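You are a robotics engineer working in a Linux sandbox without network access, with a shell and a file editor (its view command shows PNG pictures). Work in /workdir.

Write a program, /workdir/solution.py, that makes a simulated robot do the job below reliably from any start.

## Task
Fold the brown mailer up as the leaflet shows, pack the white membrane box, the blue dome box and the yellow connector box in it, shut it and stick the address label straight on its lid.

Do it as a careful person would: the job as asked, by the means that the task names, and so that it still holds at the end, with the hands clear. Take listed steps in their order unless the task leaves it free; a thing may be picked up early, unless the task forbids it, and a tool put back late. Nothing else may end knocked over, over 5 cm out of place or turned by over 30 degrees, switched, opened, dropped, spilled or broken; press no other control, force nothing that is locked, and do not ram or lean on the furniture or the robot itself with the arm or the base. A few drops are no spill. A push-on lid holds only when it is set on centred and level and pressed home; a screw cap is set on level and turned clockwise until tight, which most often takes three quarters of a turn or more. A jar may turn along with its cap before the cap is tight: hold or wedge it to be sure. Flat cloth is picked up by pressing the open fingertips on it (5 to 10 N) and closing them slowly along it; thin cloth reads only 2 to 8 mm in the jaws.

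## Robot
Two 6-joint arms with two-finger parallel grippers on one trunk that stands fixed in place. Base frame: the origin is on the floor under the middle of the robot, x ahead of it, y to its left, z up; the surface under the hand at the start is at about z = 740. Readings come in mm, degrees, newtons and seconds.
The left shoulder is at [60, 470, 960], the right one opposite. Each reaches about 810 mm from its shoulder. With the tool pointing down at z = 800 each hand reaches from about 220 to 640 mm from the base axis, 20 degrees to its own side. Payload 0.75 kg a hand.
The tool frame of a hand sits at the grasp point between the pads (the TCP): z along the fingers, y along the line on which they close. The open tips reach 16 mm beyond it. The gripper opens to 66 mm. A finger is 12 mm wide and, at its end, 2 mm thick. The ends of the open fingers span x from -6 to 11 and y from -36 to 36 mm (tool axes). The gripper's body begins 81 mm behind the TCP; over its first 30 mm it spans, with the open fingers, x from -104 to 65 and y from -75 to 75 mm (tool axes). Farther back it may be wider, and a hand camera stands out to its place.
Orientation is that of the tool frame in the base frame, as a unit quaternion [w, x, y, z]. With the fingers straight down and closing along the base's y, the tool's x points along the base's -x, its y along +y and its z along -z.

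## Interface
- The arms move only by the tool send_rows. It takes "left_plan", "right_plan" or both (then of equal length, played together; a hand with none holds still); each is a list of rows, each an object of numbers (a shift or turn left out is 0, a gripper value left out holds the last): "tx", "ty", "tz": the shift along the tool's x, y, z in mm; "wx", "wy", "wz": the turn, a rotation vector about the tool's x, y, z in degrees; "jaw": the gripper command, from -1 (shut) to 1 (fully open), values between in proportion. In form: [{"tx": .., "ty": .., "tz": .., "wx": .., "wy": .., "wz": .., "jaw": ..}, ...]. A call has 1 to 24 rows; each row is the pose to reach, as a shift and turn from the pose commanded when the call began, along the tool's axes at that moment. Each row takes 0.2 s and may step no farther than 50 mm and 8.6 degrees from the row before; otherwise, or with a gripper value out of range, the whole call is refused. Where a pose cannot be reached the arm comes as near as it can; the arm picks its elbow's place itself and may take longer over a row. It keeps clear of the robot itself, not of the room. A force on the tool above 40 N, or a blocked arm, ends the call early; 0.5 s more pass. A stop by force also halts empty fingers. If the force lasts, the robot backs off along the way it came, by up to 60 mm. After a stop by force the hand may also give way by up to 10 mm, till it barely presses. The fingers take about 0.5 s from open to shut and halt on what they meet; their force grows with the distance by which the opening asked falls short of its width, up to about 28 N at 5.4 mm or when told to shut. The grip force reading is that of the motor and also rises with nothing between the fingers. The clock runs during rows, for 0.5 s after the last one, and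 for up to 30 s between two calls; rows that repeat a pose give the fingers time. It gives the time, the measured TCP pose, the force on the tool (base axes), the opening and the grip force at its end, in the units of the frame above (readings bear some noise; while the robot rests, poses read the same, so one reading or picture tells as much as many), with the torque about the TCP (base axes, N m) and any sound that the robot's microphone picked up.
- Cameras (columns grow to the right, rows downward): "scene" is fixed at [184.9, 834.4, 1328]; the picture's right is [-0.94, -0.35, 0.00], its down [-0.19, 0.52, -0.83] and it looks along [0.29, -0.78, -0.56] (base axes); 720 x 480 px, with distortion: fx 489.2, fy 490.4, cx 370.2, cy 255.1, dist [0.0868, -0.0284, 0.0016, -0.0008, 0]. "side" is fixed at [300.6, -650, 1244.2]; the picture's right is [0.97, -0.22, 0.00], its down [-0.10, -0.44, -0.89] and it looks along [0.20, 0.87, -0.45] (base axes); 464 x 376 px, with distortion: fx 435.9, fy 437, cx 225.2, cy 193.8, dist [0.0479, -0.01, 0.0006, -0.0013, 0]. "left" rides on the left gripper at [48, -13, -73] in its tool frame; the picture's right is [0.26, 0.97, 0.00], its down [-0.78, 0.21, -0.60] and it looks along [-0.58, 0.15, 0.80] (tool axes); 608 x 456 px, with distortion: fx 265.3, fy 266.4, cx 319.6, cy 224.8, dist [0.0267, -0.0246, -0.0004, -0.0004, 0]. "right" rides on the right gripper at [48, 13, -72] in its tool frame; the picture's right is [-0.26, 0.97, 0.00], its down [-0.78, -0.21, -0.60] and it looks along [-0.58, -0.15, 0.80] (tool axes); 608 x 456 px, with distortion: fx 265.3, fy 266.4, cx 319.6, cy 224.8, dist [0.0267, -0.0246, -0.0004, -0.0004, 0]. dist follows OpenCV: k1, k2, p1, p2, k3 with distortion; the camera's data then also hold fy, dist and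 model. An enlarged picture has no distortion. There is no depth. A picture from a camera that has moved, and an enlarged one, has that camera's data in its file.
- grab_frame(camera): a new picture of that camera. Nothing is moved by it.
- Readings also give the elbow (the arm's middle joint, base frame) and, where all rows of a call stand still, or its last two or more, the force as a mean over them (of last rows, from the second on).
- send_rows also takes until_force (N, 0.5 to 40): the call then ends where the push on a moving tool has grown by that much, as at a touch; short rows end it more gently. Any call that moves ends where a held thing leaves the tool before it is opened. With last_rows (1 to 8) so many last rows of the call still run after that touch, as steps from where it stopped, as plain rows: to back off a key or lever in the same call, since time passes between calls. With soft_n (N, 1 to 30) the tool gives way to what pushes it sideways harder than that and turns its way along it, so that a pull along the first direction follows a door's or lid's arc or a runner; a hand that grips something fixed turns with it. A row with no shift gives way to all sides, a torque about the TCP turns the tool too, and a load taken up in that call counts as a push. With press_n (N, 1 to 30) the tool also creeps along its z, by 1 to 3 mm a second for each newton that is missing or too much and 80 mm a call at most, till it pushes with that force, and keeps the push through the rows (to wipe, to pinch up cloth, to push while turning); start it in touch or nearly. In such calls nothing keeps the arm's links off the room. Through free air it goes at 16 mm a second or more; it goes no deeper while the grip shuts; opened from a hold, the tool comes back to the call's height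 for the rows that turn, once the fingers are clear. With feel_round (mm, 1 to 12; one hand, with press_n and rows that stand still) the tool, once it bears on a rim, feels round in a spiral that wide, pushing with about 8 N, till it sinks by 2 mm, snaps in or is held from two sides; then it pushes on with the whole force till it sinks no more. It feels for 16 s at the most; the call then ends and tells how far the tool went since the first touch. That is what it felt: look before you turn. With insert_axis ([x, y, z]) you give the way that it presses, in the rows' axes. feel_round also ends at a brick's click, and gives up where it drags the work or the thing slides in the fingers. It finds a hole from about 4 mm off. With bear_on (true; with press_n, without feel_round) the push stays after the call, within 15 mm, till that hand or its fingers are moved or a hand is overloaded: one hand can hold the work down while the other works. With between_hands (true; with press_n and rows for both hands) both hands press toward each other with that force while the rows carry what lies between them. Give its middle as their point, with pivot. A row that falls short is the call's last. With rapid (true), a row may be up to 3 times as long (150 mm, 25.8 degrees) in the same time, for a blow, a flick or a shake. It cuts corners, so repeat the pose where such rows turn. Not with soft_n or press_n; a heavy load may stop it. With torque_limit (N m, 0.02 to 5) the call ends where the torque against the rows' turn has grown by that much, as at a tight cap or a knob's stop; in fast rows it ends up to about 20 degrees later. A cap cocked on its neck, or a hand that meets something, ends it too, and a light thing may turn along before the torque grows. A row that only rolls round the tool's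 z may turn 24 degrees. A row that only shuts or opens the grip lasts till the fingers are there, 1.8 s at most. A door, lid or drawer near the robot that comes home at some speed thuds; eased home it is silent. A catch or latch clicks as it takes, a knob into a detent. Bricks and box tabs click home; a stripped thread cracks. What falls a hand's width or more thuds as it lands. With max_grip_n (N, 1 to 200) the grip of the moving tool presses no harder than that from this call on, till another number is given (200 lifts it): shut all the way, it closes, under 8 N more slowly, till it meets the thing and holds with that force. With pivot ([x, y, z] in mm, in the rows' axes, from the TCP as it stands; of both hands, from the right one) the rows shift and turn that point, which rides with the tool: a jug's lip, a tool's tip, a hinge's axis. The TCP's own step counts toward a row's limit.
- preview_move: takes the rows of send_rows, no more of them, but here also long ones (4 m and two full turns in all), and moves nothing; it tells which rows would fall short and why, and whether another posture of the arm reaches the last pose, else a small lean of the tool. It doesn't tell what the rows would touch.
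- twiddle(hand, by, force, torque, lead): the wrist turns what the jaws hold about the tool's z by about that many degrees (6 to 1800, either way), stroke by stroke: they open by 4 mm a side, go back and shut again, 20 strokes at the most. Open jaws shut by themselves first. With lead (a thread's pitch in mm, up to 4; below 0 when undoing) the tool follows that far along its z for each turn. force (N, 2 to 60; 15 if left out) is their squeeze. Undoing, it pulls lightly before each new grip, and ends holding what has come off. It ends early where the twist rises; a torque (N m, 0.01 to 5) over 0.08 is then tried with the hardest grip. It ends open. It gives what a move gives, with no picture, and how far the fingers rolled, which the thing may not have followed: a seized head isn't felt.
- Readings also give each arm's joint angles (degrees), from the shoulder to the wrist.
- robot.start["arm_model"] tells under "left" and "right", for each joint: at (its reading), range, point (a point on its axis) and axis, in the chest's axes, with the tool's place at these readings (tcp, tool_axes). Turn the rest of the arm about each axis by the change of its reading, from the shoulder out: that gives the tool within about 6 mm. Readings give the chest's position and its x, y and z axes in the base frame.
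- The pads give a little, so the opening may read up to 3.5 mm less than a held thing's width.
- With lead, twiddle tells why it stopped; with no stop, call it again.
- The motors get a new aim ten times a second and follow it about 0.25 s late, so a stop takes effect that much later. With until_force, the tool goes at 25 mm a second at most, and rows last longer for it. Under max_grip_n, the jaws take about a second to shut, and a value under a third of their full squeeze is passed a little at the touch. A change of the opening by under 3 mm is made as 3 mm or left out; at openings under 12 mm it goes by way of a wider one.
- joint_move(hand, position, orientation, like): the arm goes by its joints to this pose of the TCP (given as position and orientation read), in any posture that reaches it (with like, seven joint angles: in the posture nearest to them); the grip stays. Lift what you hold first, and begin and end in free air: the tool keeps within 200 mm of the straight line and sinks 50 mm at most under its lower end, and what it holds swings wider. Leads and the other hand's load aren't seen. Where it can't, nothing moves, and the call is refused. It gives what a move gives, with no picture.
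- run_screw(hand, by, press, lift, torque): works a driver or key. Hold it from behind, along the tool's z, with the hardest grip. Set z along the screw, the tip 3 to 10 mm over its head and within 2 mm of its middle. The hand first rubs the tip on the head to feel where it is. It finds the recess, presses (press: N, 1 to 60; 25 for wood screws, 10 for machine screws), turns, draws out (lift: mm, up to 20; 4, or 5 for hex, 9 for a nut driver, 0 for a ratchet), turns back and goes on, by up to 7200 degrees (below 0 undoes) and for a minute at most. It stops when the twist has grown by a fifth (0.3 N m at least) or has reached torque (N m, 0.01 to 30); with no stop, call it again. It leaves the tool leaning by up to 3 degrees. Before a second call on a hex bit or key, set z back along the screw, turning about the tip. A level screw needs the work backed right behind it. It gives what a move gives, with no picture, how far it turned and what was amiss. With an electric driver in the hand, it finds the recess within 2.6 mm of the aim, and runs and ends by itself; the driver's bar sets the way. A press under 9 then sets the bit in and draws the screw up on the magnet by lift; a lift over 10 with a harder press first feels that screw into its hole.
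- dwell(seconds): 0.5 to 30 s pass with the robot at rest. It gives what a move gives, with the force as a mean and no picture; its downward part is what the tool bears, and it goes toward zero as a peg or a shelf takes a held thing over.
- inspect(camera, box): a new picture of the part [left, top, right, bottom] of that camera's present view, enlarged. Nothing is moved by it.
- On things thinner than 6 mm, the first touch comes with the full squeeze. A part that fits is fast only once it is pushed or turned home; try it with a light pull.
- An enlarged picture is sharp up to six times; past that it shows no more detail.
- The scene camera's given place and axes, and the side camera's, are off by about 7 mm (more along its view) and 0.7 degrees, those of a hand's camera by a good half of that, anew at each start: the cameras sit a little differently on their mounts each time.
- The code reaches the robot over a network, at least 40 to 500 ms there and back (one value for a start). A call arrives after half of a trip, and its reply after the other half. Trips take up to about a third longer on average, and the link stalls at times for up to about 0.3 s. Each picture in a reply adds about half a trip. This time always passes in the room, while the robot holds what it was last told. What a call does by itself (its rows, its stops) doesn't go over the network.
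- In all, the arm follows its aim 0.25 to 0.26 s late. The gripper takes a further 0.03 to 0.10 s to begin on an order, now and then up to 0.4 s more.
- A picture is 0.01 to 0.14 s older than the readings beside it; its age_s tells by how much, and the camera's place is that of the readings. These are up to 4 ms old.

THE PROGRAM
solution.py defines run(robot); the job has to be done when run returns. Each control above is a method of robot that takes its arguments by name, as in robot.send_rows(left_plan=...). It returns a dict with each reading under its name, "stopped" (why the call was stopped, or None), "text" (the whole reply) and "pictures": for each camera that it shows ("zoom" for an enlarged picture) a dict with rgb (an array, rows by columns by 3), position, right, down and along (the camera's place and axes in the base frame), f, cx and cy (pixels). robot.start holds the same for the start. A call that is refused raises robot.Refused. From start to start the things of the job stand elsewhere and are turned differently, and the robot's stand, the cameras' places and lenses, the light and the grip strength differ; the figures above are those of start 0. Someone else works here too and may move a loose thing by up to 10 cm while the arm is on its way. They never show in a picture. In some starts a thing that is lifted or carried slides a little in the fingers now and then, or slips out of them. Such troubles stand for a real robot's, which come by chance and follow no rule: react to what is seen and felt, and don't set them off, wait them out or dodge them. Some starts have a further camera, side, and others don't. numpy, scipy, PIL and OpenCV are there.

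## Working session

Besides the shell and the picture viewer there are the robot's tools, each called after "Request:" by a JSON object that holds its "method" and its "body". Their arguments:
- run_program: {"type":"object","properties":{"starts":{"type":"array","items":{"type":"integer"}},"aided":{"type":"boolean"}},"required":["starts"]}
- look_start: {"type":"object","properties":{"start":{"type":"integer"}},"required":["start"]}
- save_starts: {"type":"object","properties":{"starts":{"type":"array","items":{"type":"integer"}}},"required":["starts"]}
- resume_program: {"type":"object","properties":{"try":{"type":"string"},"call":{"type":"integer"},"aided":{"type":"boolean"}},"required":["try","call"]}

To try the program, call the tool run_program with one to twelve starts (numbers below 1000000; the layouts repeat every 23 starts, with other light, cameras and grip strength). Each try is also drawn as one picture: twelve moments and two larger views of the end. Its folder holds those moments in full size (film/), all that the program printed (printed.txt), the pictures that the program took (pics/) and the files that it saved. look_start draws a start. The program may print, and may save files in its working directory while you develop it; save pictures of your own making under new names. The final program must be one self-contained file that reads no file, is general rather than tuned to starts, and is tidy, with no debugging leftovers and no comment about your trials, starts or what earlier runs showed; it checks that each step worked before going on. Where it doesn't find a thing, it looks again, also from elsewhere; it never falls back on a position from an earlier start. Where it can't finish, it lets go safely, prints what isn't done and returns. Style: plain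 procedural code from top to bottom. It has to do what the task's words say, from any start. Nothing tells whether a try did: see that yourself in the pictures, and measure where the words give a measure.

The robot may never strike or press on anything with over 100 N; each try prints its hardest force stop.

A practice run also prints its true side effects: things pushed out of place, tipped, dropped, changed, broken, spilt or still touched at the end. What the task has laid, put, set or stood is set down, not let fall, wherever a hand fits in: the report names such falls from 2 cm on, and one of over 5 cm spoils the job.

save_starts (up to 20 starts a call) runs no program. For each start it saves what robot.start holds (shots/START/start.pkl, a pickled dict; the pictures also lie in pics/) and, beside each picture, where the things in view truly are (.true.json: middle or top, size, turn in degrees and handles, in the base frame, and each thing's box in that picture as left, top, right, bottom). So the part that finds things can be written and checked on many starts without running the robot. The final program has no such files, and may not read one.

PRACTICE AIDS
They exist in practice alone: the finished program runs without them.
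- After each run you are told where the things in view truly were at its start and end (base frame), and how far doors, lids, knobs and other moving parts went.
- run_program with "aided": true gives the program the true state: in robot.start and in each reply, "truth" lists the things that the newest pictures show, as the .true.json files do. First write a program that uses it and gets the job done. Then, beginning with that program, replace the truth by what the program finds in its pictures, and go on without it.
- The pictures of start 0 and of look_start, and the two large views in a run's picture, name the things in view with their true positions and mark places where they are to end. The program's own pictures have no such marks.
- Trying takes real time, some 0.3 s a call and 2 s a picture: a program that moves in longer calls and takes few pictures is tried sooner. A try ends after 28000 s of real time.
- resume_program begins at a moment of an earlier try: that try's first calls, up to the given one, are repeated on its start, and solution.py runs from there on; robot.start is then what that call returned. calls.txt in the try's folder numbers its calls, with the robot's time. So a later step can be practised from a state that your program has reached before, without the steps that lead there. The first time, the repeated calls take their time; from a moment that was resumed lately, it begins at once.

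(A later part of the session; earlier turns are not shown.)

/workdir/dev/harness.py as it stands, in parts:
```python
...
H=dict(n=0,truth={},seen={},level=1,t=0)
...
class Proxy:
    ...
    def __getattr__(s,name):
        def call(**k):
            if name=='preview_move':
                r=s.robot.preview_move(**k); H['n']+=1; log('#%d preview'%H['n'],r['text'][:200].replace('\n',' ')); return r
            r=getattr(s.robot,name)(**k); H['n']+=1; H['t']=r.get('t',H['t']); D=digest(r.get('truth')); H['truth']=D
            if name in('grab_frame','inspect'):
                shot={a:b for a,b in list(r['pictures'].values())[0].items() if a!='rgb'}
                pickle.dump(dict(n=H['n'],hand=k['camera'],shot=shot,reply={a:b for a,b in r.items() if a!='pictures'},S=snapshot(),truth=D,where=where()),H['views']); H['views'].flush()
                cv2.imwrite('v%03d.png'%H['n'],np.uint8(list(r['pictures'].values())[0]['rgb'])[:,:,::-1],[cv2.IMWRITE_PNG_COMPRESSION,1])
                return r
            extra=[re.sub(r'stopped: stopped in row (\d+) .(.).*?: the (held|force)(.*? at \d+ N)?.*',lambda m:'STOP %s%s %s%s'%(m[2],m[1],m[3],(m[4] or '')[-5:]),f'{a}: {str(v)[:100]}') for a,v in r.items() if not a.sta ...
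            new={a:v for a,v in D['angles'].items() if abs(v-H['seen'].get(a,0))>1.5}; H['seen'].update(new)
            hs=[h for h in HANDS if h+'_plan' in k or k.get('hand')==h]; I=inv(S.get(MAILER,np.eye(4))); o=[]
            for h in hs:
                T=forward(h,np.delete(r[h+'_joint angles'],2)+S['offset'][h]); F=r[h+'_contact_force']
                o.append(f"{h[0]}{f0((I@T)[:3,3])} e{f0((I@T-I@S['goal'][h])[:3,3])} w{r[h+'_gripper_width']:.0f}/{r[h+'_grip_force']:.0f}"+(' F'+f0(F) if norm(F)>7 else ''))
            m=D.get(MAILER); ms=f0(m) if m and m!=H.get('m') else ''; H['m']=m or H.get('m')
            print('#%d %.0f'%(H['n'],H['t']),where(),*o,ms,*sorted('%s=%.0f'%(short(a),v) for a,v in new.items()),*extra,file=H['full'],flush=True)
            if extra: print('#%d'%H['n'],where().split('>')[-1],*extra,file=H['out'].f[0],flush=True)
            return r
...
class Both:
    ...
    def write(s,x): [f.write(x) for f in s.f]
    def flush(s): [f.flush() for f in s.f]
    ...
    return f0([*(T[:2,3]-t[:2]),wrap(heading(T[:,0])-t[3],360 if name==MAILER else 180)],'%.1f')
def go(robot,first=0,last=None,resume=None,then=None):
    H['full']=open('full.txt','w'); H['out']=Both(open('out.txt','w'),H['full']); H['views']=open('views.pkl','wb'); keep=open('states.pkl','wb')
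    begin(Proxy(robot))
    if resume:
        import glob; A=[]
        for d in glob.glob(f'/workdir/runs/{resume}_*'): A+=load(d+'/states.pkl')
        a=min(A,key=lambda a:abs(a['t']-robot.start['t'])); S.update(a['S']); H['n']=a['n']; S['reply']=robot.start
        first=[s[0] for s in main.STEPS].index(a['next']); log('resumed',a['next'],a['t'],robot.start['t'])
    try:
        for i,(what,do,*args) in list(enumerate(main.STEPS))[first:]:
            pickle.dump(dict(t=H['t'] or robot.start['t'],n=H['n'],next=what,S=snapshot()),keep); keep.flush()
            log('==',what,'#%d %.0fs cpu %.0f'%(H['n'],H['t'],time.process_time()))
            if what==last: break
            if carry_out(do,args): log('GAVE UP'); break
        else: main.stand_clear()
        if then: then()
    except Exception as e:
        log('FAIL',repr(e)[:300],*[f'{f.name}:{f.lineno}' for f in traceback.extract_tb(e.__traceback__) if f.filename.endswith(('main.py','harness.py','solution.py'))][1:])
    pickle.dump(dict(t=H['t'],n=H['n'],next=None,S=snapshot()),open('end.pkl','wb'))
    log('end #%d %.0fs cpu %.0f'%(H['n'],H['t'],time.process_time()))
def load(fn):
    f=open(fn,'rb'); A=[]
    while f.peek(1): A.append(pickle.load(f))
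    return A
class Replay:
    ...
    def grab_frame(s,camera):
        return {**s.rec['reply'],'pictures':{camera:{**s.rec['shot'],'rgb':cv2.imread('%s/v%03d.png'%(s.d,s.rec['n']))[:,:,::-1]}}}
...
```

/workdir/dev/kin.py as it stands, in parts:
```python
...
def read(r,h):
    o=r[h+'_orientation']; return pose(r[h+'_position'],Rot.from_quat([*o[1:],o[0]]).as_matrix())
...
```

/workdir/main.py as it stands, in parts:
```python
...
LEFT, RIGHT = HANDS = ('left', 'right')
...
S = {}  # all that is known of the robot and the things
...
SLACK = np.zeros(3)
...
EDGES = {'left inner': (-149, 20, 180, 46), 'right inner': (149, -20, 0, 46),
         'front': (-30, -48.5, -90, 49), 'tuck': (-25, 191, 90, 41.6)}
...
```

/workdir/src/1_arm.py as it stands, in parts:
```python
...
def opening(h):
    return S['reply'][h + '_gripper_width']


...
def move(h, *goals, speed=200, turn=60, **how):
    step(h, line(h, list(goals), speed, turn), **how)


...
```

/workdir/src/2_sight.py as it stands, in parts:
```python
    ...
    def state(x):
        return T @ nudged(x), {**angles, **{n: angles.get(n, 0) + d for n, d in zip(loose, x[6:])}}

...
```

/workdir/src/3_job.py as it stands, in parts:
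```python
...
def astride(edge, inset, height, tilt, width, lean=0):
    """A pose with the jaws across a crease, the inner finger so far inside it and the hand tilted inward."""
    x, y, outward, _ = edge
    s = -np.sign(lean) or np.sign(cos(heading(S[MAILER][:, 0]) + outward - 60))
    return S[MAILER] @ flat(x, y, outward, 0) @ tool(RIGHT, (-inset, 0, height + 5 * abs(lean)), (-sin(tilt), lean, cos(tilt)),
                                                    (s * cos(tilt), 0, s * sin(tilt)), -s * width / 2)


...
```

Request:
{"method": "run_program", "body": {"starts": [7,15,21,11,17,38], "aided": true}}

```text
start 7: the program ran to its end; ended at 82 s after 66 calls; force stops 0; side effects: pk label is still touched; picture: runs/105_start7/film.png
truly, at the start (base frame, mm): brown mailer middle [404.0, -86.0, 741.0], turned -70.0 degrees; white membrane box middle [642.0, 214.0, 748.0], turned 91.0 degrees; brown mailer inside top [408.0, -84.0, 743.0], turned -70.0 degrees; blue dome box middle [410.0, 156.0, 748.0], turned 128.0 degrees; yellow connector box middle [365.0, 283.0, 748.0], turned 138.0 degrees; address label middle [298.0, -356.0, 815.0], turned -114.0 degrees; brown mailer front wall middle [336.0, -111.0, 741.0], turned to 0.0 degrees (shut 90.0, open 0.0); brown mailer right front ear middle [375.0, -214.0, 741.0], turned to -0.0 degrees (shut 90.0, open 0.0); brown mailer left front ear middle [299.0, -6.0, 741.0], turned to -0.0 degrees (shut 90.0, open 0.0); brown mailer right outer wall middle [445.0, -196.0, 741.0], turned to -0.0 degrees (shut 90.0, open 0.0); brown mailer left inner wall middle [345.0, 77.0, 741.0], turned to 0.0 degrees (shut 90.0, open 0.0); brown mailer left outer wall middle [364.0, 25.0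, 741.0], turned to -0.0 degrees (shut 90.0, open 0.0); brown mailer back wall middle [473.0, -60.0, 741.0], turned to -0.0 degrees (shut 90.0, open 0.0); brown mailer left wall top middle [354.0, 51.0, 741.0], turned to 0.0 degrees (shut 90.0, open 0.0); brown mailer right wall top middle [455.0, -223.0, 741.0], turned to 0.0 degrees (shut 90.0, open 0.0); brown mailer left back ear middle [434.0, 43.0, 741.0], turned to 0.0 degrees (shut 90.0, open 0.0)
truly, at the end (base frame, mm): brown mailer middle [404.0, -86.0, 741.0], turned -70.0 degrees; white membrane box middle [642.0, 214.0, 748.0], turned 91.0 degrees; brown mailer inside top [408.0, -84.0, 743.0], turned -70.0 degrees; blue dome box middle [410.0, 156.0, 748.0], turned 128.0 degrees; yellow connector box middle [365.0, 283.0, 748.0], turned 138.0 degrees; address label middle [364.0, 91.0, 815.0], turned -88.0 degrees; brown mailer left wall top middle [354.0, 51.0, 741.0], turned to 0.0 degrees (shut 90.0, open 0.0); brown mailer left outer wall middle [364.0, 25.0, 741.0], turned to -0.0 degrees (shut 90.0, open 0.0); brown mailer left inner wall middle [345.0, 77.0, 741.0], turned to 0.0 degrees (shut 90.0, open 0.0); brown mailer left front ear middle [299.0, -6.0, 741.0], turned to -0.0 degrees (shut 90.0, open 0.0); brown mailer left back ear middle [434.0, 43.0, 741.0], turned to 0.0 degrees (shut 90.0, open 0.0); brown mailer left lid wing middle [506.0, 58.0, 741.0], turned to 0.0 degrees (shut 90.0, open 0.0); brown mailer front wall middle [336.0, -111.0, 741.0], turned to 0.0 degrees (shut 90.0, open 0.0); brown mailer back wall middle [473.0, -60.0, 741.0], turned to -0.0 degrees (shut 90.0, open 0.0); brown mailer lid middle [540.0, -36.0, 741.0], turned to -0.0 degrees (shut 90.0, open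 0.0); brown mailer tuck flap middle [604.0, -13.0, 741.0], turned to -0.0 degrees (shut 90.0, open 0.0)
truly, parts that move: brown mailer front wall turns from 90 (shut) to 0 (open) degrees: 0 at the start, 0 to 0 on the way, 0 at the end; brown mailer right front ear turns from 90 (shut) to 0 (open) degrees: -0 at the start, -0 to -0 on the way, -0 at the end; brown mailer left front ear turns from 90 (shut) to 0 (open) degrees: -0 at the start, -0 to -0 on the way, -0 at the end; brown mailer right outer wall turns from 90 (shut) to 0 (open) degrees: -0 at the start, -0 to -0 on the way, -0 at the end; brown mailer left inner wall turns from 90 (shut) to 0 (open) degrees: 0 at the start, 0 to 0 on the way, 0 at the end; brown mailer left outer wall turns from 90 (shut) to 0 (open) degrees: -0 at the start, -0 to -0 on the way, -0 at the end; brown mailer back wall turns from 90 (shut) to 0 (open) degrees: -0 at the start, -0 to -0 on the way, -0 at the end; brown mailer left wall top turns from 90 (shut) to 0 (open) degrees: 0 at the start, 0 to 0 on the way, 0 at the end

start 15: the program ran to its end; ended at 76 s after 66 calls; force stops 0; side effects: pk label is still touched; picture: runs/105_start15/film.png
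truly, at the start (base frame, mm): brown mailer middle [420.0, 46.0, 741.0], turned -19.0 degrees; white membrane box middle [610.0, 255.0, 748.0], turned -54.0 degrees; brown mailer inside top [421.0, 49.0, 743.0], turned -19.0 degrees; blue dome box middle [304.0, 238.0, 748.0], turned -105.0 degrees; yellow connector box middle [470.0, 370.0, 748.0], turned 154.0 degrees; address label middle [297.0, -247.0, 815.0], turned -121.0 degrees; brown mailer left lid wing middle [373.0, 215.0, 741.0], turned to 0.0 degrees (shut 90.0, open 0.0); brown mailer tuck flap middle [488.0, 246.0, 741.0], turned to -0.0 degrees (shut 90.0, open 0.0); brown mailer left front ear middle [292.0, 13.0, 741.0], turned to -0.0 degrees (shut 90.0, open 0.0); brown mailer lid middle [466.0, 182.0, 741.0], turned to -0.0 degrees (shut 90.0, open 0.0); brown mailer left outer wall middle [308.0, 84.0, 741.0], turned to -0.0 degrees (shut 90.0, open 0.0); brown mailer left wall top middle [282.0, 92.0, 741.0], turned to -0.0 degrees (shut 90.0, open 0.0); brown mailer front wall middle [397.0, -23.0, 741.0], turned to 0.0 degrees (shut 90.0, open 0.0); brown mailer left inner wall middle [256.0, 101.0, 741.0], turned to -0.0 degrees (shut 90.0, open 0.0); brown mailer left back ear middle [338.0, 149.0, 741.0], turned to 0.0 degrees (shut 90.0, open 0.0); brown mailer back wall middle [444.0, 115.0, 741.0], turned to -0.0 degrees (shut 90.0, open 0.0)
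truly, at the end (base frame, mm): brown mailer middle [420.0, 46.0, 741.0], turned -19.0 degrees; white membrane box middle [610.0, 255.0, 748.0], turned -54.0 degrees; brown mailer inside top [421.0, 49.0, 743.0], turned -19.0 degrees; blue dome box middle [304.0, 238.0, 748.0], turned -105.0 degrees; yellow connector box middle [470.0, 370.0, 748.0], turned 154.0 degrees; address label middle [366.0, 89.0, 819.0], turned -89.0 degrees; brown mailer left outer wall middle [308.0, 84.0, 741.0], turned to -0.0 degrees (shut 90.0, open 0.0); brown mailer left front ear middle [292.0, 13.0, 741.0], turned to -0.0 degrees (shut 90.0, open 0.0); brown mailer front wall middle [397.0, -23.0, 741.0], turned to 0.0 degrees (shut 90.0, open 0.0); brown mailer left wall top middle [282.0, 92.0, 741.0], turned to -0.0 degrees (shut 90.0, open 0.0); brown mailer left back ear middle [338.0, 149.0, 741.0], turned to 0.0 degrees (shut 90.0, open 0.0); brown mailer back wall middle [444.0, 115.0, 741.0], turned to -0.0 degrees (shut 90.0, open 0.0); brown mailer left inner wall middle [256.0, 101.0, 741.0], turned to -0.0 degrees (shut 90.0, open 0.0); brown mailer left lid wing middle [373.0, 215.0, 741.0], turned to 0.0 degrees (shut 90.0, open 0.0); brown mailer lid middle [466.0, 182.0, 741.0], turned to -0.0 degrees (shut 90.0, open 0.0); brown mailer right outer wall middle [532.0, 8.0, 741.0], turned to -0.0 degrees (shut 90.0, open 0.0)
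truly, parts that move: brown mailer left lid wing turns from 90 (shut) to 0 (open) degrees: 0 at the start, 0 to 0 on the way, 0 at the end; brown mailer tuck flap turns from 90 (shut) to 0 (open) degrees: -0 at the start, -0 to -0 on the way, -0 at the end; brown mailer left front ear turns from 90 (shut) to 0 (open) degrees: -0 at the start, -0 to -0 on the way, -0 at the end; brown mailer lid turns from 90 (shut) to 0 (open) degrees: -0 at the start, -0 to -0 on the way, -0 at the end; brown mailer left outer wall turns from 90 (shut) to 0 (open) degrees: -0 at the start, -0 to -0 on the way, -0 at the end; brown mailer left wall top turns from 90 (shut) to 0 (open) degrees: -0 at the start, -0 to -0 on the way, -0 at the end; brown mailer front wall turns from 90 (shut) to 0 (open) degrees: 0 at the start, 0 to 0 on the way, 0 at the end; brown mailer left inner wall turns from 90 (shut) to 0 (open) degrees: -0 at the start, -0 to -0 on the way, -0 at the end

start 21: the program ran to its end; ended at 65 s after 65 calls; force stops 0; side effects: pk label is still touched; picture: runs/105_start21/film.png
truly, at the start (base frame, mm): brown mailer middle [410.0, -32.0, 741.0], turned 33.0 degrees; white membrane box middle [438.0, 266.0, 748.0], turned 80.0 degrees; brown mailer inside top [408.0, -28.0, 743.0], turned 33.0 degrees; blue dome box middle [361.0, 384.0, 748.0], turned -18.0 degrees; yellow connector box middle [604.0, 254.0, 748.0], turned 141.0 degrees; address label middle [307.0, -271.0, 815.0], turned -107.0 degrees; brown mailer left outer wall middle [311.0, -95.0, 741.0], turned to -0.0 degrees (shut 90.0, open 0.0); brown mailer left wall top middle [288.0, -110.0, 741.0], turned to -0.0 degrees (shut 90.0, open 0.0); brown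 mailer left front ear middle [356.0, -152.0, 741.0], turned to -0.0 degrees (shut 90.0, open 0.0); brown mailer left back ear middle [279.0, -31.0, 741.0], turned to 0.0 degrees (shut 90.0, open 0.0); brown mailer left inner wall middle [265.0, -125.0, 741.0], turned to 0.0 degrees (shut 90.0, open 0.0); brown mailer right lid wing middle [416.0, 144.0, 741.0], turned to 0.0 degrees (shut 90.0, open 0.0); brown mailer front wall middle [450.0, -93.0, 741.0], turned to 0.0 degrees (shut 90.0, open 0.0); brown mailer back wall middle [371.0, 30.0, 741.0], turned to -0.0 degrees (shut 90.0, open 0.0); label feeder middle [365.0, -288.0, 777.0], turned -107.0 degrees; brown mailer left lid wing middle [248.0, 37.0, 741.0], turned to 0.0 degrees (shut 90.0, open 0.0)
truly, at the end (base frame, mm): brown mailer middle [410.0, -32.0, 741.0], turned 33.0 degrees; white membrane box middle [438.0, 266.0, 748.0], turned 80.0 degrees; brown mailer inside top [408.0, -28.0, 743.0], turned 33.0 degrees; blue dome box middle [361.0, 384.0, 748.0], turned -18.0 degrees; yellow connector box middle [604.0, 254.0, 748.0], turned 141.0 degrees; address label middle [368.0, 89.0, 816.0], turned -89.0 degrees; brown mailer back wall middle [371.0, 30.0, 741.0], turned to -0.0 degrees (shut 90.0, open 0.0); brown mailer lid middle [332.0, 90.0, 741.0], turned to -0.0 degrees (shut 90.0, open 0.0); brown mailer left lid wing middle [248.0, 37.0, 741.0], turned to 0.0 degrees (shut 90.0, open 0.0); brown mailer right lid wing middle [416.0, 144.0, 741.0], turned to 0.0 degrees (shut 90.0, open 0.0); brown mailer left back ear middle [279.0, -31.0, 741.0], turned to 0.0 degrees (shut 90.0, open 0.0); brown mailer tuck flap middle [296.0, 147.0, 741.0], turned to -0.0 degrees (shut 90.0, open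 0.0); brown mailer right back ear middle [465.0, 88.0, 741.0], turned to 0.0 degrees (shut 90.0, open 0.0); brown mailer left outer wall middle [311.0, -95.0, 741.0], turned to -0.0 degrees (shut 90.0, open 0.0); brown mailer right outer wall middle [510.0, 32.0, 741.0], turned to -0.0 degrees (shut 90.0, open 0.0); brown mailer front wall middle [450.0, -93.0, 741.0], turned to 0.0 degrees (shut 90.0, open 0.0)
truly, parts that move: brown mailer left outer wall turns from 90 (shut) to 0 (open) degrees: -0 at the start, -0 to -0 on the way, -0 at the end; brown mailer left wall top turns from 90 (shut) to 0 (open) degrees: -0 at the start, -0 to -0 on the way, -0 at the end; brown mailer left front ear turns from 90 (shut) to 0 (open) degrees: -0 at the start, -0 to -0 on the way, -0 at the end; brown mailer left back ear turns from 90 (shut) to 0 (open) degrees: 0 at the start, 0 to 0 on the way, 0 at the end; brown mailer left inner wall turns from 90 (shut) to 0 (open) degrees: 0 at the start, 0 to 0 on the way, 0 at the end; brown mailer right lid wing turns from 90 (shut) to 0 (open) degrees: 0 at the start, 0 to 0 on the way, 0 at the end; brown mailer front wall turns from 90 (shut) to 0 (open) degrees: 0 at the start, 0 to 0 on the way, 0 at the end; brown mailer back wall turns from 90 (shut) to 0 (open) degrees: -0 at the start, -0 to -0 on the way, -0 at the end

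start 11: the program ran to its end; ended at 74 s after 64 calls; force stops 0; side effects: pk label is still touched; picture: runs/105_start11/film.png
truly, at the start (base frame, mm): brown mailer middle [421.0, 10.0, 741.0], turned -59.0 degrees; white membrane box middle [360.0, 336.0, 748.0], turned -84.0 degrees; brown mailer inside top [424.0, 12.0, 743.0], turned -59.0 degrees; blue dome box middle [440.0, 219.0, 748.0], turned 169.0 degrees; yellow connector box middle [545.0, 272.0, 748.0], turned 69.0 degrees; address label middle [586.0, -211.0, 815.0], turned -129.0 degrees; brown mailer left lid wing middle [495.0, 169.0, 741.0], turned to 0.0 degrees (shut 90.0, open 0.0); brown mailer right front ear middle [415.0, -122.0, 741.0], turned to -0.0 degrees (shut 90.0, open 0.0); brown mailer front wall middle [358.0, -27.0, 741.0], turned to 0.0 degrees (shut 90.0, open 0.0); brown mailer left back ear middle [426.0, 142.0, 741.0], turned to 0.0 degrees (shut 90.0, open 0.0); brown mailer left inner wall middle [333.0, 159.0, 741.0], turned to 0.0 degrees (shut 90.0, open 0.0); brown mailer right outer wall middle [481.0, -92.0, 741.0], turned to -0.0 degrees (shut 90.0, open 0.0); brown mailer left wall top middle [347.0, 136.0, 741.0], turned to -0.0 degrees (shut 90.0, open 0.0); brown mailer right wall top middle [495.0, -116.0, 741.0], turned to 0.0 degrees (shut 90.0, open 0.0); brown mailer left outer wall middle [361.0, 112.0, 741.0], turned to -0.0 degrees (shut 90.0, open 0.0); brown mailer right inner wall middle [509.0, -139.0, 741.0], turned to 0.0 degrees (shut 90.0, open 0.0)
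truly, at the end (base frame, mm): brown mailer middle [421.0, 10.0, 741.0], turned -59.0 degrees; white membrane box middle [360.0, 336.0, 748.0], turned -84.0 degrees; brown mailer inside top [424.0, 12.0, 743.0], turned -59.0 degrees; blue dome box middle [440.0, 219.0, 748.0], turned 169.0 degrees; yellow connector box middle [545.0, 272.0, 748.0], turned 69.0 degrees; address label middle [367.0, 91.0, 818.0], turned -88.0 degrees; brown mailer left front ear middle [303.0, 69.0, 741.0], turned to -0.0 degrees (shut 90.0, open 0.0); brown mailer left outer wall middle [361.0, 112.0, 741.0], turned to -0.0 degrees (shut 90.0, open 0.0); brown mailer front wall middle [358.0, -27.0, 741.0], turned to 0.0 degrees (shut 90.0, open 0.0); brown mailer left wall top middle [347.0, 136.0, 741.0], turned to -0.0 degrees (shut 90.0, open 0.0); brown mailer left inner wall middle [333.0, 159.0, 741.0], turned to 0.0 degrees (shut 90.0, open 0.0); brown mailer left back ear middle [426.0, 142.0, 741.0], turned to 0.0 degrees (shut 90.0, open 0.0); brown mailer back wall middle [484.0, 47.0, 741.0], turned to -0.0 degrees (shut 90.0, open 0.0); brown mailer right front ear middle [415.0, -122.0, 741.0], turned to -0.0 degrees (shut 90.0, open 0.0); brown mailer left lid wing middle [495.0, 169.0, 741.0], turned to 0.0 degrees (shut 90.0, open 0.0); brown mailer right outer wall middle [481.0, -92.0, 741.0], turned to -0.0 degrees (shut 90.0, open 0.0)
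truly, parts that move: brown mailer left lid wing turns from 90 (shut) to 0 (open) degrees: 0 at the start, 0 to 0 on the way, 0 at the end; brown mailer right front ear turns from 90 (shut) to 0 (open) degrees: -0 at the start, -0 to -0 on the way, -0 at the end; brown mailer front wall turns from 90 (shut) to 0 (open) degrees: 0 at the start, 0 to 0 on the way, 0 at the end; brown mailer left back ear turns from 90 (shut) to 0 (open) degrees: 0 at the start, 0 to 0 on the way, 0 at the end; brown mailer left inner wall turns from 90 (shut) to 0 (open) degrees: 0 at the start, 0 to 0 on the way, 0 at the end; brown mailer right outer wall turns from 90 (shut) to 0 (open) degrees: -0 at the start, -0 to -0 on the way, -0 at the end; brown mailer left wall top turns from 90 (shut) to 0 (open) degrees: -0 at the start, -0 to -0 on the way, -0 at the end; brown mailer right wall top turns from 90 (shut) to 0 (open) degrees: 0 at the start, 0 to 0 on the way, 0 at the end

start 17: the program ran to its end; ended at 96 s after 64 calls; force stops 0; side effects: pk label is still touched; picture: runs/105_start17/film.png
truly, at the start (base frame, mm): brown mailer middle [436.0, 117.0, 741.0], turned 69.0 degrees; white membrane box middle [462.0, 342.0, 748.0], turned -164.0 degrees; brown mailer inside top [433.0, 118.0, 743.0], turned 69.0 degrees; blue dome box middle [291.0, 375.0, 748.0], turned -80.0 degrees; yellow connector box middle [291.0, -107.0, 748.0], turned -51.0 degrees; address label middle [431.0, -264.0, 815.0], turned -127.0 degrees; brown mailer left inner wall middle [373.0, -44.0, 741.0], turned to 0.0 degrees (shut 90.0, open 0.0); brown mailer right back ear middle [410.0, 246.0, 741.0], turned to 0.0 degrees (shut 90.0, open 0.0);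 brown mailer right inner wall middle [499.0, 278.0, 741.0], turned to 0.0 degrees (shut 90.0, open 0.0); brown mailer right wall top middle [490.0, 252.0, 741.0], turned to 0.0 degrees (shut 90.0, open 0.0); brown mailer left wall top middle [383.0, -19.0, 741.0], turned to 0.0 degrees (shut 90.0, open 0.0); brown mailer right outer wall middle [479.0, 226.0, 741.0], turned to -0.0 degrees (shut 90.0, open 0.0); brown mailer right lid wing middle [337.0, 262.0, 741.0], turned to 0.0 degrees (shut 90.0, open 0.0); brown mailer left outer wall middle [393.0, 7.0, 741.0], turned to -0.0 degrees (shut 90.0, open 0.0); brown mailer left back ear middle [329.0, 40.0, 741.0], turned to 0.0 degrees (shut 90.0, open 0.0); brown mailer left front ear middle [463.0, -13.0, 741.0], turned to -0.0 degrees (shut 90.0, open 0.0)
truly, at the end (base frame, mm): brown mailer middle [436.0, 117.0, 741.0], turned 69.0 degrees; white membrane box middle [462.0, 342.0, 748.0], turned -164.0 degrees; brown mailer inside top [433.0, 118.0, 743.0], turned 69.0 degrees; blue dome box middle [291.0, 375.0, 748.0], turned -80.0 degrees; yellow connector box middle [291.0, -107.0, 748.0], turned -51.0 degrees; address label middle [367.0, 89.0, 816.0], turned -89.0 degrees; brown mailer left back ear middle [329.0, 40.0, 741.0], turned to 0.0 degrees (shut 90.0, open 0.0); brown mailer left outer wall middle [393.0, 7.0, 741.0], turned to -0.0 degrees (shut 90.0, open 0.0); brown mailer left wall top middle [383.0, -19.0, 741.0], turned to 0.0 degrees (shut 90.0, open 0.0); brown mailer left lid wing middle [265.0, 77.0, 741.0], turned to 0.0 degrees (shut 90.0, open 0.0); brown mailer left inner wall middle [373.0, -44.0, 741.0], turned to 0.0 degrees (shut 90.0, open 0.0); brown mailer back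 wall middle [368.0, 143.0, 741.0], turned to -0.0 degrees (shut 90.0, open 0.0); brown mailer left front ear middle [463.0, -13.0, 741.0], turned to -0.0 degrees (shut 90.0, open 0.0); brown mailer lid middle [302.0, 169.0, 741.0], turned to -0.0 degrees (shut 90.0, open 0.0); brown mailer right back ear middle [410.0, 246.0, 741.0], turned to 0.0 degrees (shut 90.0, open 0.0); brown mailer right lid wing middle [337.0, 262.0, 741.0], turned to 0.0 degrees (shut 90.0, open 0.0)
truly, parts that move: brown mailer left inner wall turns from 90 (shut) to 0 (open) degrees: 0 at the start, 0 to 0 on the way, 0 at the end; brown mailer right back ear turns from 90 (shut) to 0 (open) degrees: 0 at the start, 0 to 0 on the way, 0 at the end; brown mailer right inner wall turns from 90 (shut) to 0 (open) degrees: 0 at the start, 0 to 0 on the way, 0 at the end; brown mailer right wall top turns from 90 (shut) to 0 (open) degrees: 0 at the start, 0 to 0 on the way, 0 at the end; brown mailer left wall top turns from 90 (shut) to 0 (open) degrees: 0 at the start, 0 to 0 on the way, 0 at the end; brown mailer right outer wall turns from 90 (shut) to 0 (open) degrees: -0 at the start, -0 to -0 on the way, -0 at the end; brown mailer right lid wing turns from 90 (shut) to 0 (open) degrees: 0 at the start, 0 to 0 on the way, 0 at the end; brown mailer left outer wall turns from 90 (shut) to 0 (open) degrees: -0 at the start, -0 to -0 on the way, -0 at the end

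start 38: the program ran to its end; ended at 70 s after 66 calls; force stops 0; side effects: pk label is still touched; picture: runs/105_start38/film.png
truly, at the start (base frame, mm): brown mailer middle [420.0, 46.0, 741.0], turned -19.0 degrees; white membrane box middle [610.0, 255.0, 748.0], turned -54.0 degrees; brown mailer inside top [421.0, 49.0, 743.0], turned -19.0 degrees; blue dome box middle [304.0, 238.0, 748.0], turned -105.0 degrees; yellow connector box middle [470.0, 370.0, 748.0], turned 154.0 degrees; address label middle [297.0, -247.0, 815.0], turned -121.0 degrees; brown mailer left lid wing middle [373.0, 215.0, 741.0], turned to 0.0 degrees (shut 90.0, open 0.0); brown mailer tuck flap middle [488.0, 246.0, 741.0], turned to -0.0 degrees (shut 90.0, open 0.0); brown mailer lid middle [466.0, 182.0, 741.0], turned to -0.0 degrees (shut 90.0, open 0.0); brown mailer left back ear middle [338.0, 149.0, 741.0], turned to 0.0 degrees (shut 90.0, open 0.0); brown mailer left front ear middle [292.0, 13.0, 741.0], turned to -0.0 degrees (shut 90.0, open 0.0); brown mailer back wall middle [444.0, 115.0, 741.0], turned to -0.0 degrees (shut 90.0, open 0.0); brown mailer front wall middle [397.0, -23.0, 741.0], turned to 0.0 degrees (shut 90.0, open 0.0); brown mailer left outer wall middle [308.0, 84.0, 741.0], turned to -0.0 degrees (shut 90.0, open 0.0); brown mailer left wall top middle [282.0, 92.0, 741.0], turned to -0.0 degrees (shut 90.0, open 0.0); brown mailer left inner wall middle [256.0, 101.0, 741.0], turned to -0.0 degrees (shut 90.0, open 0.0)
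truly, at the end (base frame, mm): brown mailer middle [420.0, 46.0, 741.0], turned -19.0 degrees; white membrane box middle [610.0, 255.0, 748.0], turned -54.0 degrees; brown mailer inside top [421.0, 49.0, 743.0], turned -19.0 degrees; blue dome box middle [304.0, 238.0, 748.0], turned -105.0 degrees; yellow connector box middle [470.0, 370.0, 748.0], turned 154.0 degrees; address label middle [366.0, 92.0, 816.0], turned -89.0 degrees; brown mailer left outer wall middle [308.0, 84.0, 741.0], turned to -0.0 degrees (shut 90.0, open 0.0); brown mailer left front ear middle [292.0, 13.0, 741.0], turned to -0.0 degrees (shut 90.0, open 0.0); brown mailer left wall top middle [282.0, 92.0, 741.0], turned to -0.0 degrees (shut 90.0, open 0.0); brown mailer front wall middle [397.0, -23.0, 741.0], turned to 0.0 degrees (shut 90.0, open 0.0); brown mailer left back ear middle [338.0, 149.0, 741.0], turned to 0.0 degrees (shut 90.0, open 0.0); brown mailer back wall middle [444.0, 115.0, 741.0], turned to -0.0 degrees (shut 90.0, open 0.0); brown mailer left inner wall middle [256.0, 101.0, 741.0], turned to -0.0 degrees (shut 90.0, open 0.0); brown mailer left lid wing middle [373.0, 215.0, 741.0], turned to 0.0 degrees (shut 90.0, open 0.0); brown mailer lid middle [466.0, 182.0, 741.0], turned to -0.0 degrees (shut 90.0, open 0.0); brown mailer right outer wall middle [532.0, 8.0, 741.0], turned to -0.0 degrees (shut 90.0, open 0.0)
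truly, parts that move: brown mailer left lid wing turns from 90 (shut) to 0 (open) degrees: 0 at the start, 0 to 0 on the way, 0 at the end; brown mailer tuck flap turns from 90 (shut) to 0 (open) degrees: -0 at the start, -0 to -0 on the way, -0 at the end; brown mailer lid turns from 90 (shut) to 0 (open) degrees: -0 at the start, -0 to -0 on the way, -0 at the end; brown mailer left back ear turns from 90 (shut) to 0 (open) degrees: 0 at the start, 0 to 0 on the way, 0 at the end; brown mailer left front ear turns from 90 (shut) to 0 (open) degrees: -0 at the start, -0 to -0 on the way, -0 at the end; brown mailer back wall turns from 90 (shut) to 0 (open) degrees: -0 at the start, -0 to -0 on the way, -0 at the end; brown mailer front wall turns from 90 (shut) to 0 (open) degrees: 0 at the start, 0 to 0 on the way, 0 at the end; brown mailer left outer wall turns from 90 (shut) to 0 (open) degrees: -0 at the start, -0 to -0 on the way, -0 at the end
```

```bash
cd /workdir; for d in runs/105*; do echo $d; awk '/== make room/{f=1} f' $d/out.txt | grep -v "^==\|^end" | cut -c1-170; grep -E "take_label" $d/full.txt | tail -5 | head -3 | cut -c1-100; done; grep -i -c preview runs/105_start7/calls.txt; tail -2 runs/105_start7/calls.txt | cut -c1-100; tail -1 runs/105_start7/out.txt
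```

```text
runs/105_start11
#48 take_label:1535 label ok 0.88 0.96/93 582,-212,-129 -3.8,-1.1,0.0
#50 preview every row is in reach
label 0.99 77 [-2.1  0.8  1.0] [ 1.5 -2.5 -0.6] in mailer [-17.3  -0.3  72.8] [  1.5 -26.4  -0.5] (368.0, 89.0, 828.0, -90.0, 28)
label 0.99 81 [ 0.5  0.2 -1.9] [-1.1 -0.5 -0.0] in mailer [-15.1  -1.4  56.9] [ -1.3 -28.4  -0.2] (367.0, 89.0, 814.0, -88.0, 31)
#51 58 take_label:1543>send:221 r276,-20,80 e0,0,-1 w26/0 
#52 59 take_label:1544>send:221 r273,-2,74 e1,-2,-2 w26/0 
#53 61 take_label:1545>send:221 r272,-0,80 e-0,-0,1 w0/25 
runs/105_start15
#48 take_label:1535 label ok 0.84 0.96/93 297,-246,-121 0.4,0.9,0.0
#50 preview right hand would fall short: row 1, 2, 3, 4 (row 1: the arm would meet the robot's body; short by 12.0 mm and 5.0 degrees; another posture of the arm reaches 
#51 preview right hand would fall short: row 2, 3 (row 2: the arm would meet the robot's body; short by 27.0 mm and 0.0 degrees; another posture of the arm reaches the la
#52 preview every row is in reach
label 0.99 75 [-2.9  1.6 -0.3] [ 2.3 -2.2 -2.3] in mailer [-18.0   4.1  75.1] [  2.4 -26.1  -1.8] (368.0, 92.0, 833.0, -91.0, 27)
label 0.99 81 [ 0.2 -0.2 -0.1] [1.8 0.0 0.1] in mailer [-15.9  -1.2  62.6] [  1.4 -27.7   0.6] (364.0, 89.0, 821.0, -88.0, 31)
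#53 59 take_label:1543>send:221 r-52,-362,85 e-1,-3,-0 w26/0 
#54 60 take_label:1544>send:221 r-42,-339,75 e1,1,0 w26/0 
#55 62 take_label:1545>send:221 r-45,-339,83 e-2,0,3 w0/28 
runs/105_start17
#48 take_label:1535 label ok 0.85 0.96/93 432,-263,-127 0.9,1.2,0.3
#50 preview every row is in reach
label 0.99 81 [-0.9  2.1 -1.6] [-1.9 -1.8 -0.6] in mailer [-14.9   2.1  70.3] [ -1.9 -25.7  -0.8] (368.0, 87.0, 826.0, -89.0, 29)
label 0.99 81 [ 0.3 -0.3 -1.0] [-0.4  0.1  0.2] in mailer [-13.8   0.2  57.6] [ -0.5 -28.1   0.1] (366.0, 87.0, 815.0, -89.0, 32)
#51 76 take_label:1543>send:221 r-397,-106,80 e-1,-1,-1 w26/0 
#52 77 take_label:1544>send:221 r-379,-114,72 e-1,0,-3 w26/0 
#53 80 take_label:1545>send:221 r-378,-113,81 e0,1,1 w0/28 
runs/105_start21
#48 take_label:1535 label ok 0.85 0.95/92 310,-271,-106 2.9,0.3,0.6
#50 preview right hand would fall short: row 2, 3 (row 2: the arm would meet the robot's body; short by 25.0 mm and 1.0 degrees; another posture of the arm reaches the la
#51 preview every row is in reach
label 0.99 80 [-1.4 -1.1 -2.6] [-1.9 -2.4 -0.5] in mailer [-16.2  -1.5  72.1] [ -1.8 -26.4  -0.8] (366.0, 88.0, 828.0, -90.0, 29)
label 0.99 81 [0.3 0.1 0.2] [ 2.0  0.2 -0.2] in mailer [-17.1  -1.3  59.6] [  2.0 -27.9   0.5] (366.0, 90.0, 818.0, -89.0, 30)
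#52 50 take_label:1543>send:221 r-265,-161,81 e-2,3,-2 w26/0 
#53 52 take_label:1544>send:221 r-245,-153,73 e-0,0,-2 w26/0 
#54 54 take_label:1545>send:221 r-245,-152,80 e0,2,1 w0/33 
runs/105_start38
#48 take_label:1535 label ok 0.66 0.95/92 296,-247,-121 -0.5,-0.3,0.2
#50 preview right hand would fall short: row 1, 2, 3, 4 (row 1: the arm would meet the robot's body; short by 12.0 mm and 6.0 degrees; no clear posture reaches the last p
#51 preview right hand would fall short: row 2, 3 (row 2: the arm would meet the robot's body; short by 30.0 mm and 0.0 degrees; another posture of the arm reaches the la
#52 preview every row is in reach
label 0.99 81 [-0.1  1.3 -2.6] [-1.1 -1.8  0.6] in mailer [-14.4   0.5  72.7] [ -1.3 -25.9   0.6] (367.0, 90.0, 829.0, -88.0, 28)
label 0.99 81 [ 0.5 -0.2 -0.2] [ 2.3  0.3 -0.1] in mailer [-15.8   0.7  60.5] [  2.4 -27.7   0.5] (366.0, 92.0, 818.0, -89.0, 31)
#53 55 take_label:1543>send:221 r-52,-361,83 e-1,-2,-2 w26/0 
#54 56 take_label:1544>send:221 r-42,-340,74 e1,0,-2 w26/0 
#55 58 take_label:1545>send:221 r-43,-338,85 e0,2,5 w0/31 
runs/105_start7
#48 take_label:1535 label ok 0.87 0.96/93 294,-357,-114 -3.6,-0.5,-0.1
#50 preview right hand would fall short: row 1, 2, 3, 4 (row 1: the arm would meet the robot's body; short by 16.0 mm and 7.0 degrees; no clear posture reaches the last p
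#51 preview right hand would fall short: row 2, 3 (row 2: the arm would meet the robot's body; short by 23.0 mm and 0.0 degrees; another posture of the arm reaches the la
#52 preview every row is in reach
label 0.99 70 [-1.2  7.3 -4.2] [-1.5 -3.5 -1.6] in mailer [-15.7   7.2  69.5] [ -1.4 -27.1  -1.7] (371.0, 93.0, 826.0, -90.0, 29)
label 0.99 84 [-0.3 -0.6  0.9] [ 2.5 -0.4  0.1] in mailer [-16.9   0.1  62.0] [  2.2 -28.1   0.7] (365.0, 93.0, 819.0, -88.0, 30)
#53 64 take_label:1543>send:221 r237,-241,85 e-3,-4,-1 w26/0 
#54 65 take_label:1544>send:221 r228,-222,74 e0,-1,-1 w26/0 
#55 67 take_label:1545>send:221 r229,-219,82 e1,2,2 w1/26 F-5,-4,8 
3
65 80.0 s grab_frame
66 81.4 s send_rows
end #66 81s cpu 7
```

```bash
cd /workdir
python3 - <<'P'
s=open('dev/harness.py').read()
s=s.replace("""            if name in('grab_frame','inspect'):""","""            pickle.dump((H['n'],{a:b for a,b in r.items() if a not in('pictures','text','arm_model')}),H['replies']); H['replies'].flush()
            if name in('grab_frame','inspect'):""",1).replace("keep=open('states.pkl','wb')","keep=open('states.pkl','wb'); H['replies']=open('replies.pkl','wb')")
s+='''
class Rerun:
    "answers from the record of an earlier try up to call `until`, then hands over to the robot"
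    def __init__(s,robot,d,until):
        s.robot,s.d,s.until=robot,'/workdir/runs/'+d,until; s.start=robot.start; s.Refused=robot.Refused
        s.V={r['n']:r for r in load(s.d+'/views.pkl')}; s.R=dict(load(s.d+'/replies.pkl')) if os.path.exists(s.d+'/replies.pkl') else {}
    def __getattr__(s,name):
        def call(**k):
            n=H['n']+1
            if n>s.until: return getattr(s.robot,name)(**k)
            if name=='grab_frame': return {**s.R.get(n,{}),**Replay(s.d,s.V[n]).grab_frame(**k)}
            if n==s.until: return s.start
            return {'text':'',**(s.R.get(n) or s.V[min(m for m in s.V if m>n)]['reply'])}
        return call
def again(robot,d,until,last=None,then=None):
    a=[a for a in load(f'/workdir/runs/{d}/states.pkl') if a['n']<=until][-1]
    go(Rerun(robot,d,until),last=last,then=then,state=a)
'''
s=s.replace("resume=None,then=None):","resume=None,then=None,state=None):").replace("""    try:
        for i,(what""","""    if state: S.update(state['S']); H['n']=state['n']; first=[s[0] for s in main.STEPS].index(state['next'])
    try:
        for i,(what""")
open('dev/harness.py','w').write(s)
P
sed -n 178,183p runs/104_start4/calls.txt
cat > solution.py <<'P'
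import sys
sys.path.insert(0,'/workdir/dev')
from harness import *
class Done(Exception): pass
def trial():
    edge=EDGES['front']
    def hand(height, tilt, width, slip=0): return astride(edge, 13 + slip, height, tilt, width)
    width = min(opening(LEFT) + 4, 66)
    _step(LEFT, [hand(5, 38, width, 4), hand(5, 32, width, 4)], jaw=width, push=-5*Z)
    move(LEFT, hand(3.5, -3, 66, 4), jaw=66, turn=30)
    _step(LEFT, [hand(z, -3, 66, 4) for z in (6,12)], push=SLACK)
    move(LEFT, hand(70, 0, 66, 8))
_step=main.step
def step_(*a,**k):
    if H['n']==181 and not H.get('in'):
        H['in']=1; trial(); raise Done
    _step(*a,**k)
main.step=step_
def run(robot):
    H['limit']=0
    again(robot,'104_start4',181)
P
```

```text
178 219.4 s send_rows
179 220.4 s send_rows
180 226.4 s send_rows
181 228.9 s send_rows
182 229.9 s send_rows
183 231.3 s send_rows
```

Request:
{"method": "resume_program", "body": {"try": "104_start4", "call": 181, "aided": true}}

```text
start 4: the program crashed; ended at 229 s after 0 calls; force stops 0; side effects: pk box is still touched; picture: runs/106_start4/film.png
truly, at the start (base frame, mm): brown mailer middle [382.0, 11.0, 741.0], turned -66.0 degrees; white membrane box middle [633.0, 263.0, 748.0], turned 50.0 degrees; brown mailer inside top [385.0, 13.0, 743.0], turned -66.0 degrees; blue dome box middle [294.0, 272.0, 748.0], turned -74.0 degrees; yellow connector box middle [500.0, 274.0, 748.0], turned 67.0 degrees; address label middle [296.0, -261.0, 815.0], turned -85.0 degrees; brown mailer front wall middle [315.0, -18.0, 741.0], turned to 0.0 degrees (shut 90.0, open 0.0); brown mailer right front ear middle [361.0, -119.0, 741.0], turned to -0.0 degrees (shut 90.0, open 0.0); brown mailer right outer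 wall middle [429.0, -97.0, 741.0], turned to -0.0 degrees (shut 90.0, open 0.0); brown mailer right wall top middle [440.0, -122.0, 741.0], turned to 0.0 degrees (shut 90.0, open 0.0); brown mailer back wall middle [449.0, 41.0, 741.0], turned to -0.0 degrees (shut 90.0, open 0.0); brown mailer left lid wing middle [474.0, 161.0, 741.0], turned to 0.0 degrees (shut 90.0, open 0.0); brown mailer right back ear middle [492.0, -61.0, 741.0], turned to 0.0 degrees (shut 90.0, open 0.0); brown mailer right inner wall middle [451.0, -147.0, 741.0], turned to 0.0 degrees (shut 90.0, open 0.0); brown mailer left inner wall middle [312.0, 170.0, 741.0], turned to 0.0 degrees (shut 90.0, open 0.0); brown mailer left back ear middle [403.0, 142.0, 741.0], turned to 0.0 degrees (shut 90.0, open 0.0)
truly, at the end (base frame, mm): brown mailer middle [360.0, 251.0, 742.0], turned -96.0 degrees; white membrane box middle [589.0, 478.0, 748.0], turned -180.0 degrees; brown mailer inside top [364.0, 251.0, 743.0], turned -96.0 degrees; blue dome box middle [590.0, 407.0, 748.0], turned 1.0 degrees; yellow connector box middle [590.0, 353.0, 748.0], turned -179.0 degrees; address label middle [296.0, -261.0, 815.0], turned -85.0 degrees; brown mailer front wall middle [288.0, 258.0, 748.0], turned to 14.8 degrees (shut 90.0, open 0.0); brown mailer left front ear middle [301.0, 368.0, 748.0], turned to 0.7 degrees (shut 90.0, open 0.0); brown mailer left outer wall middle [372.0, 369.0, 742.0], turned to 0.2 degrees (shut 90.0, open 0.0); brown mailer left wall top middle [375.0, 396.0, 742.0], turned to 1.0 degrees (shut 90.0, open 0.0); brown mailer back wall middle [433.0, 244.0, 742.0], turned to -0.1 degrees (shut 90.0, open 0.0); brown mailer right front ear middle [278.0, 148.0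, 747.0], turned to 0.3 degrees (shut 90.0, open 0.0); brown mailer left inner wall middle [377.0, 417.0, 757.0], turned to 40.0 degrees (shut 90.0, open 0.0); brown mailer left back ear middle [442.0, 354.0, 742.0], turned to 0.3 degrees (shut 90.0, open 0.0); brown mailer right outer wall middle [348.0, 134.0, 742.0], turned to 0.6 degrees (shut 90.0, open 0.0); brown mailer right wall top middle [345.0, 106.0, 742.0], turned to 1.1 degrees (shut 90.0, open 0.0)
truly, parts that move: brown mailer front wall turns from 90 (shut) to 0 (open) degrees: 0 at the start, 0 to 14.8 on the way, 14.8 at the end; brown mailer right front ear turns from 90 (shut) to 0 (open) degrees: -0 at the start, -0 to 0.3 on the way, 0.3 at the end; brown mailer right outer wall turns from 90 (shut) to 0 (open) degrees: -0 at the start, -0.7 to 3.3 on the way, 0.6 at the end; brown mailer right wall top turns from 90 (shut) to 0 (open) degrees: 0 at the start, -0.6 to 11 on the way, 1.1 at the end; brown mailer back wall turns from 90 (shut) to 0 (open) degrees: -0 at the start, -0.4 to 0.1 on the way, -0.1 at the end; brown mailer left lid wing turns from 90 (shut) to 0 (open) degrees: 0 at the start, 0 to 0.2 on the way, 0.2 at the end; brown mailer right back ear turns from 90 (shut) to 0 (open) degrees: 0 at the start, 0 to 0.2 on the way, 0.2 at the end; brown mailer right inner wall turns from 90 (shut) to 0 (open) degrees: 0 at the start, 0 to 100.5 on the way, 50 at the end
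Traceback (most recent call last):
  File "solution.py", line 21, in run
    again(robot,'104_start4',181)
    ~~~~~^^^^^^^^^^^^^^^^^^^^^^^^
  File "/workdir/dev/harness.py", line 156, in again
    go(Rerun(robot,d,until),last=last,then=then,state=a)
    ~~^^^^^^^^^^^^^^^^^^^^^^^^^^^^^^^^^^^^^^^^^^^^^^^^^^
  File "/workdir/dev/harness.py", line 62, in go
    begin(Proxy(robot))
    ~~~~~^^^^^^^^^^^^^^
  File "/workdir/main.py", line 1625, in begin
    S['camera'] = {h: inv(tip(h)) @ stated(robot.start['pictures'][h]) for h in HANDS}
                                           ~~~~~~~~~~~~~~~~~~~~~~~^^^
KeyError: 'left'
```

```bash
cd /workdir; tail -9 runs/$(ls runs | tail -1)/full.txt | cut -c1-160
```

```text
(no output)
```

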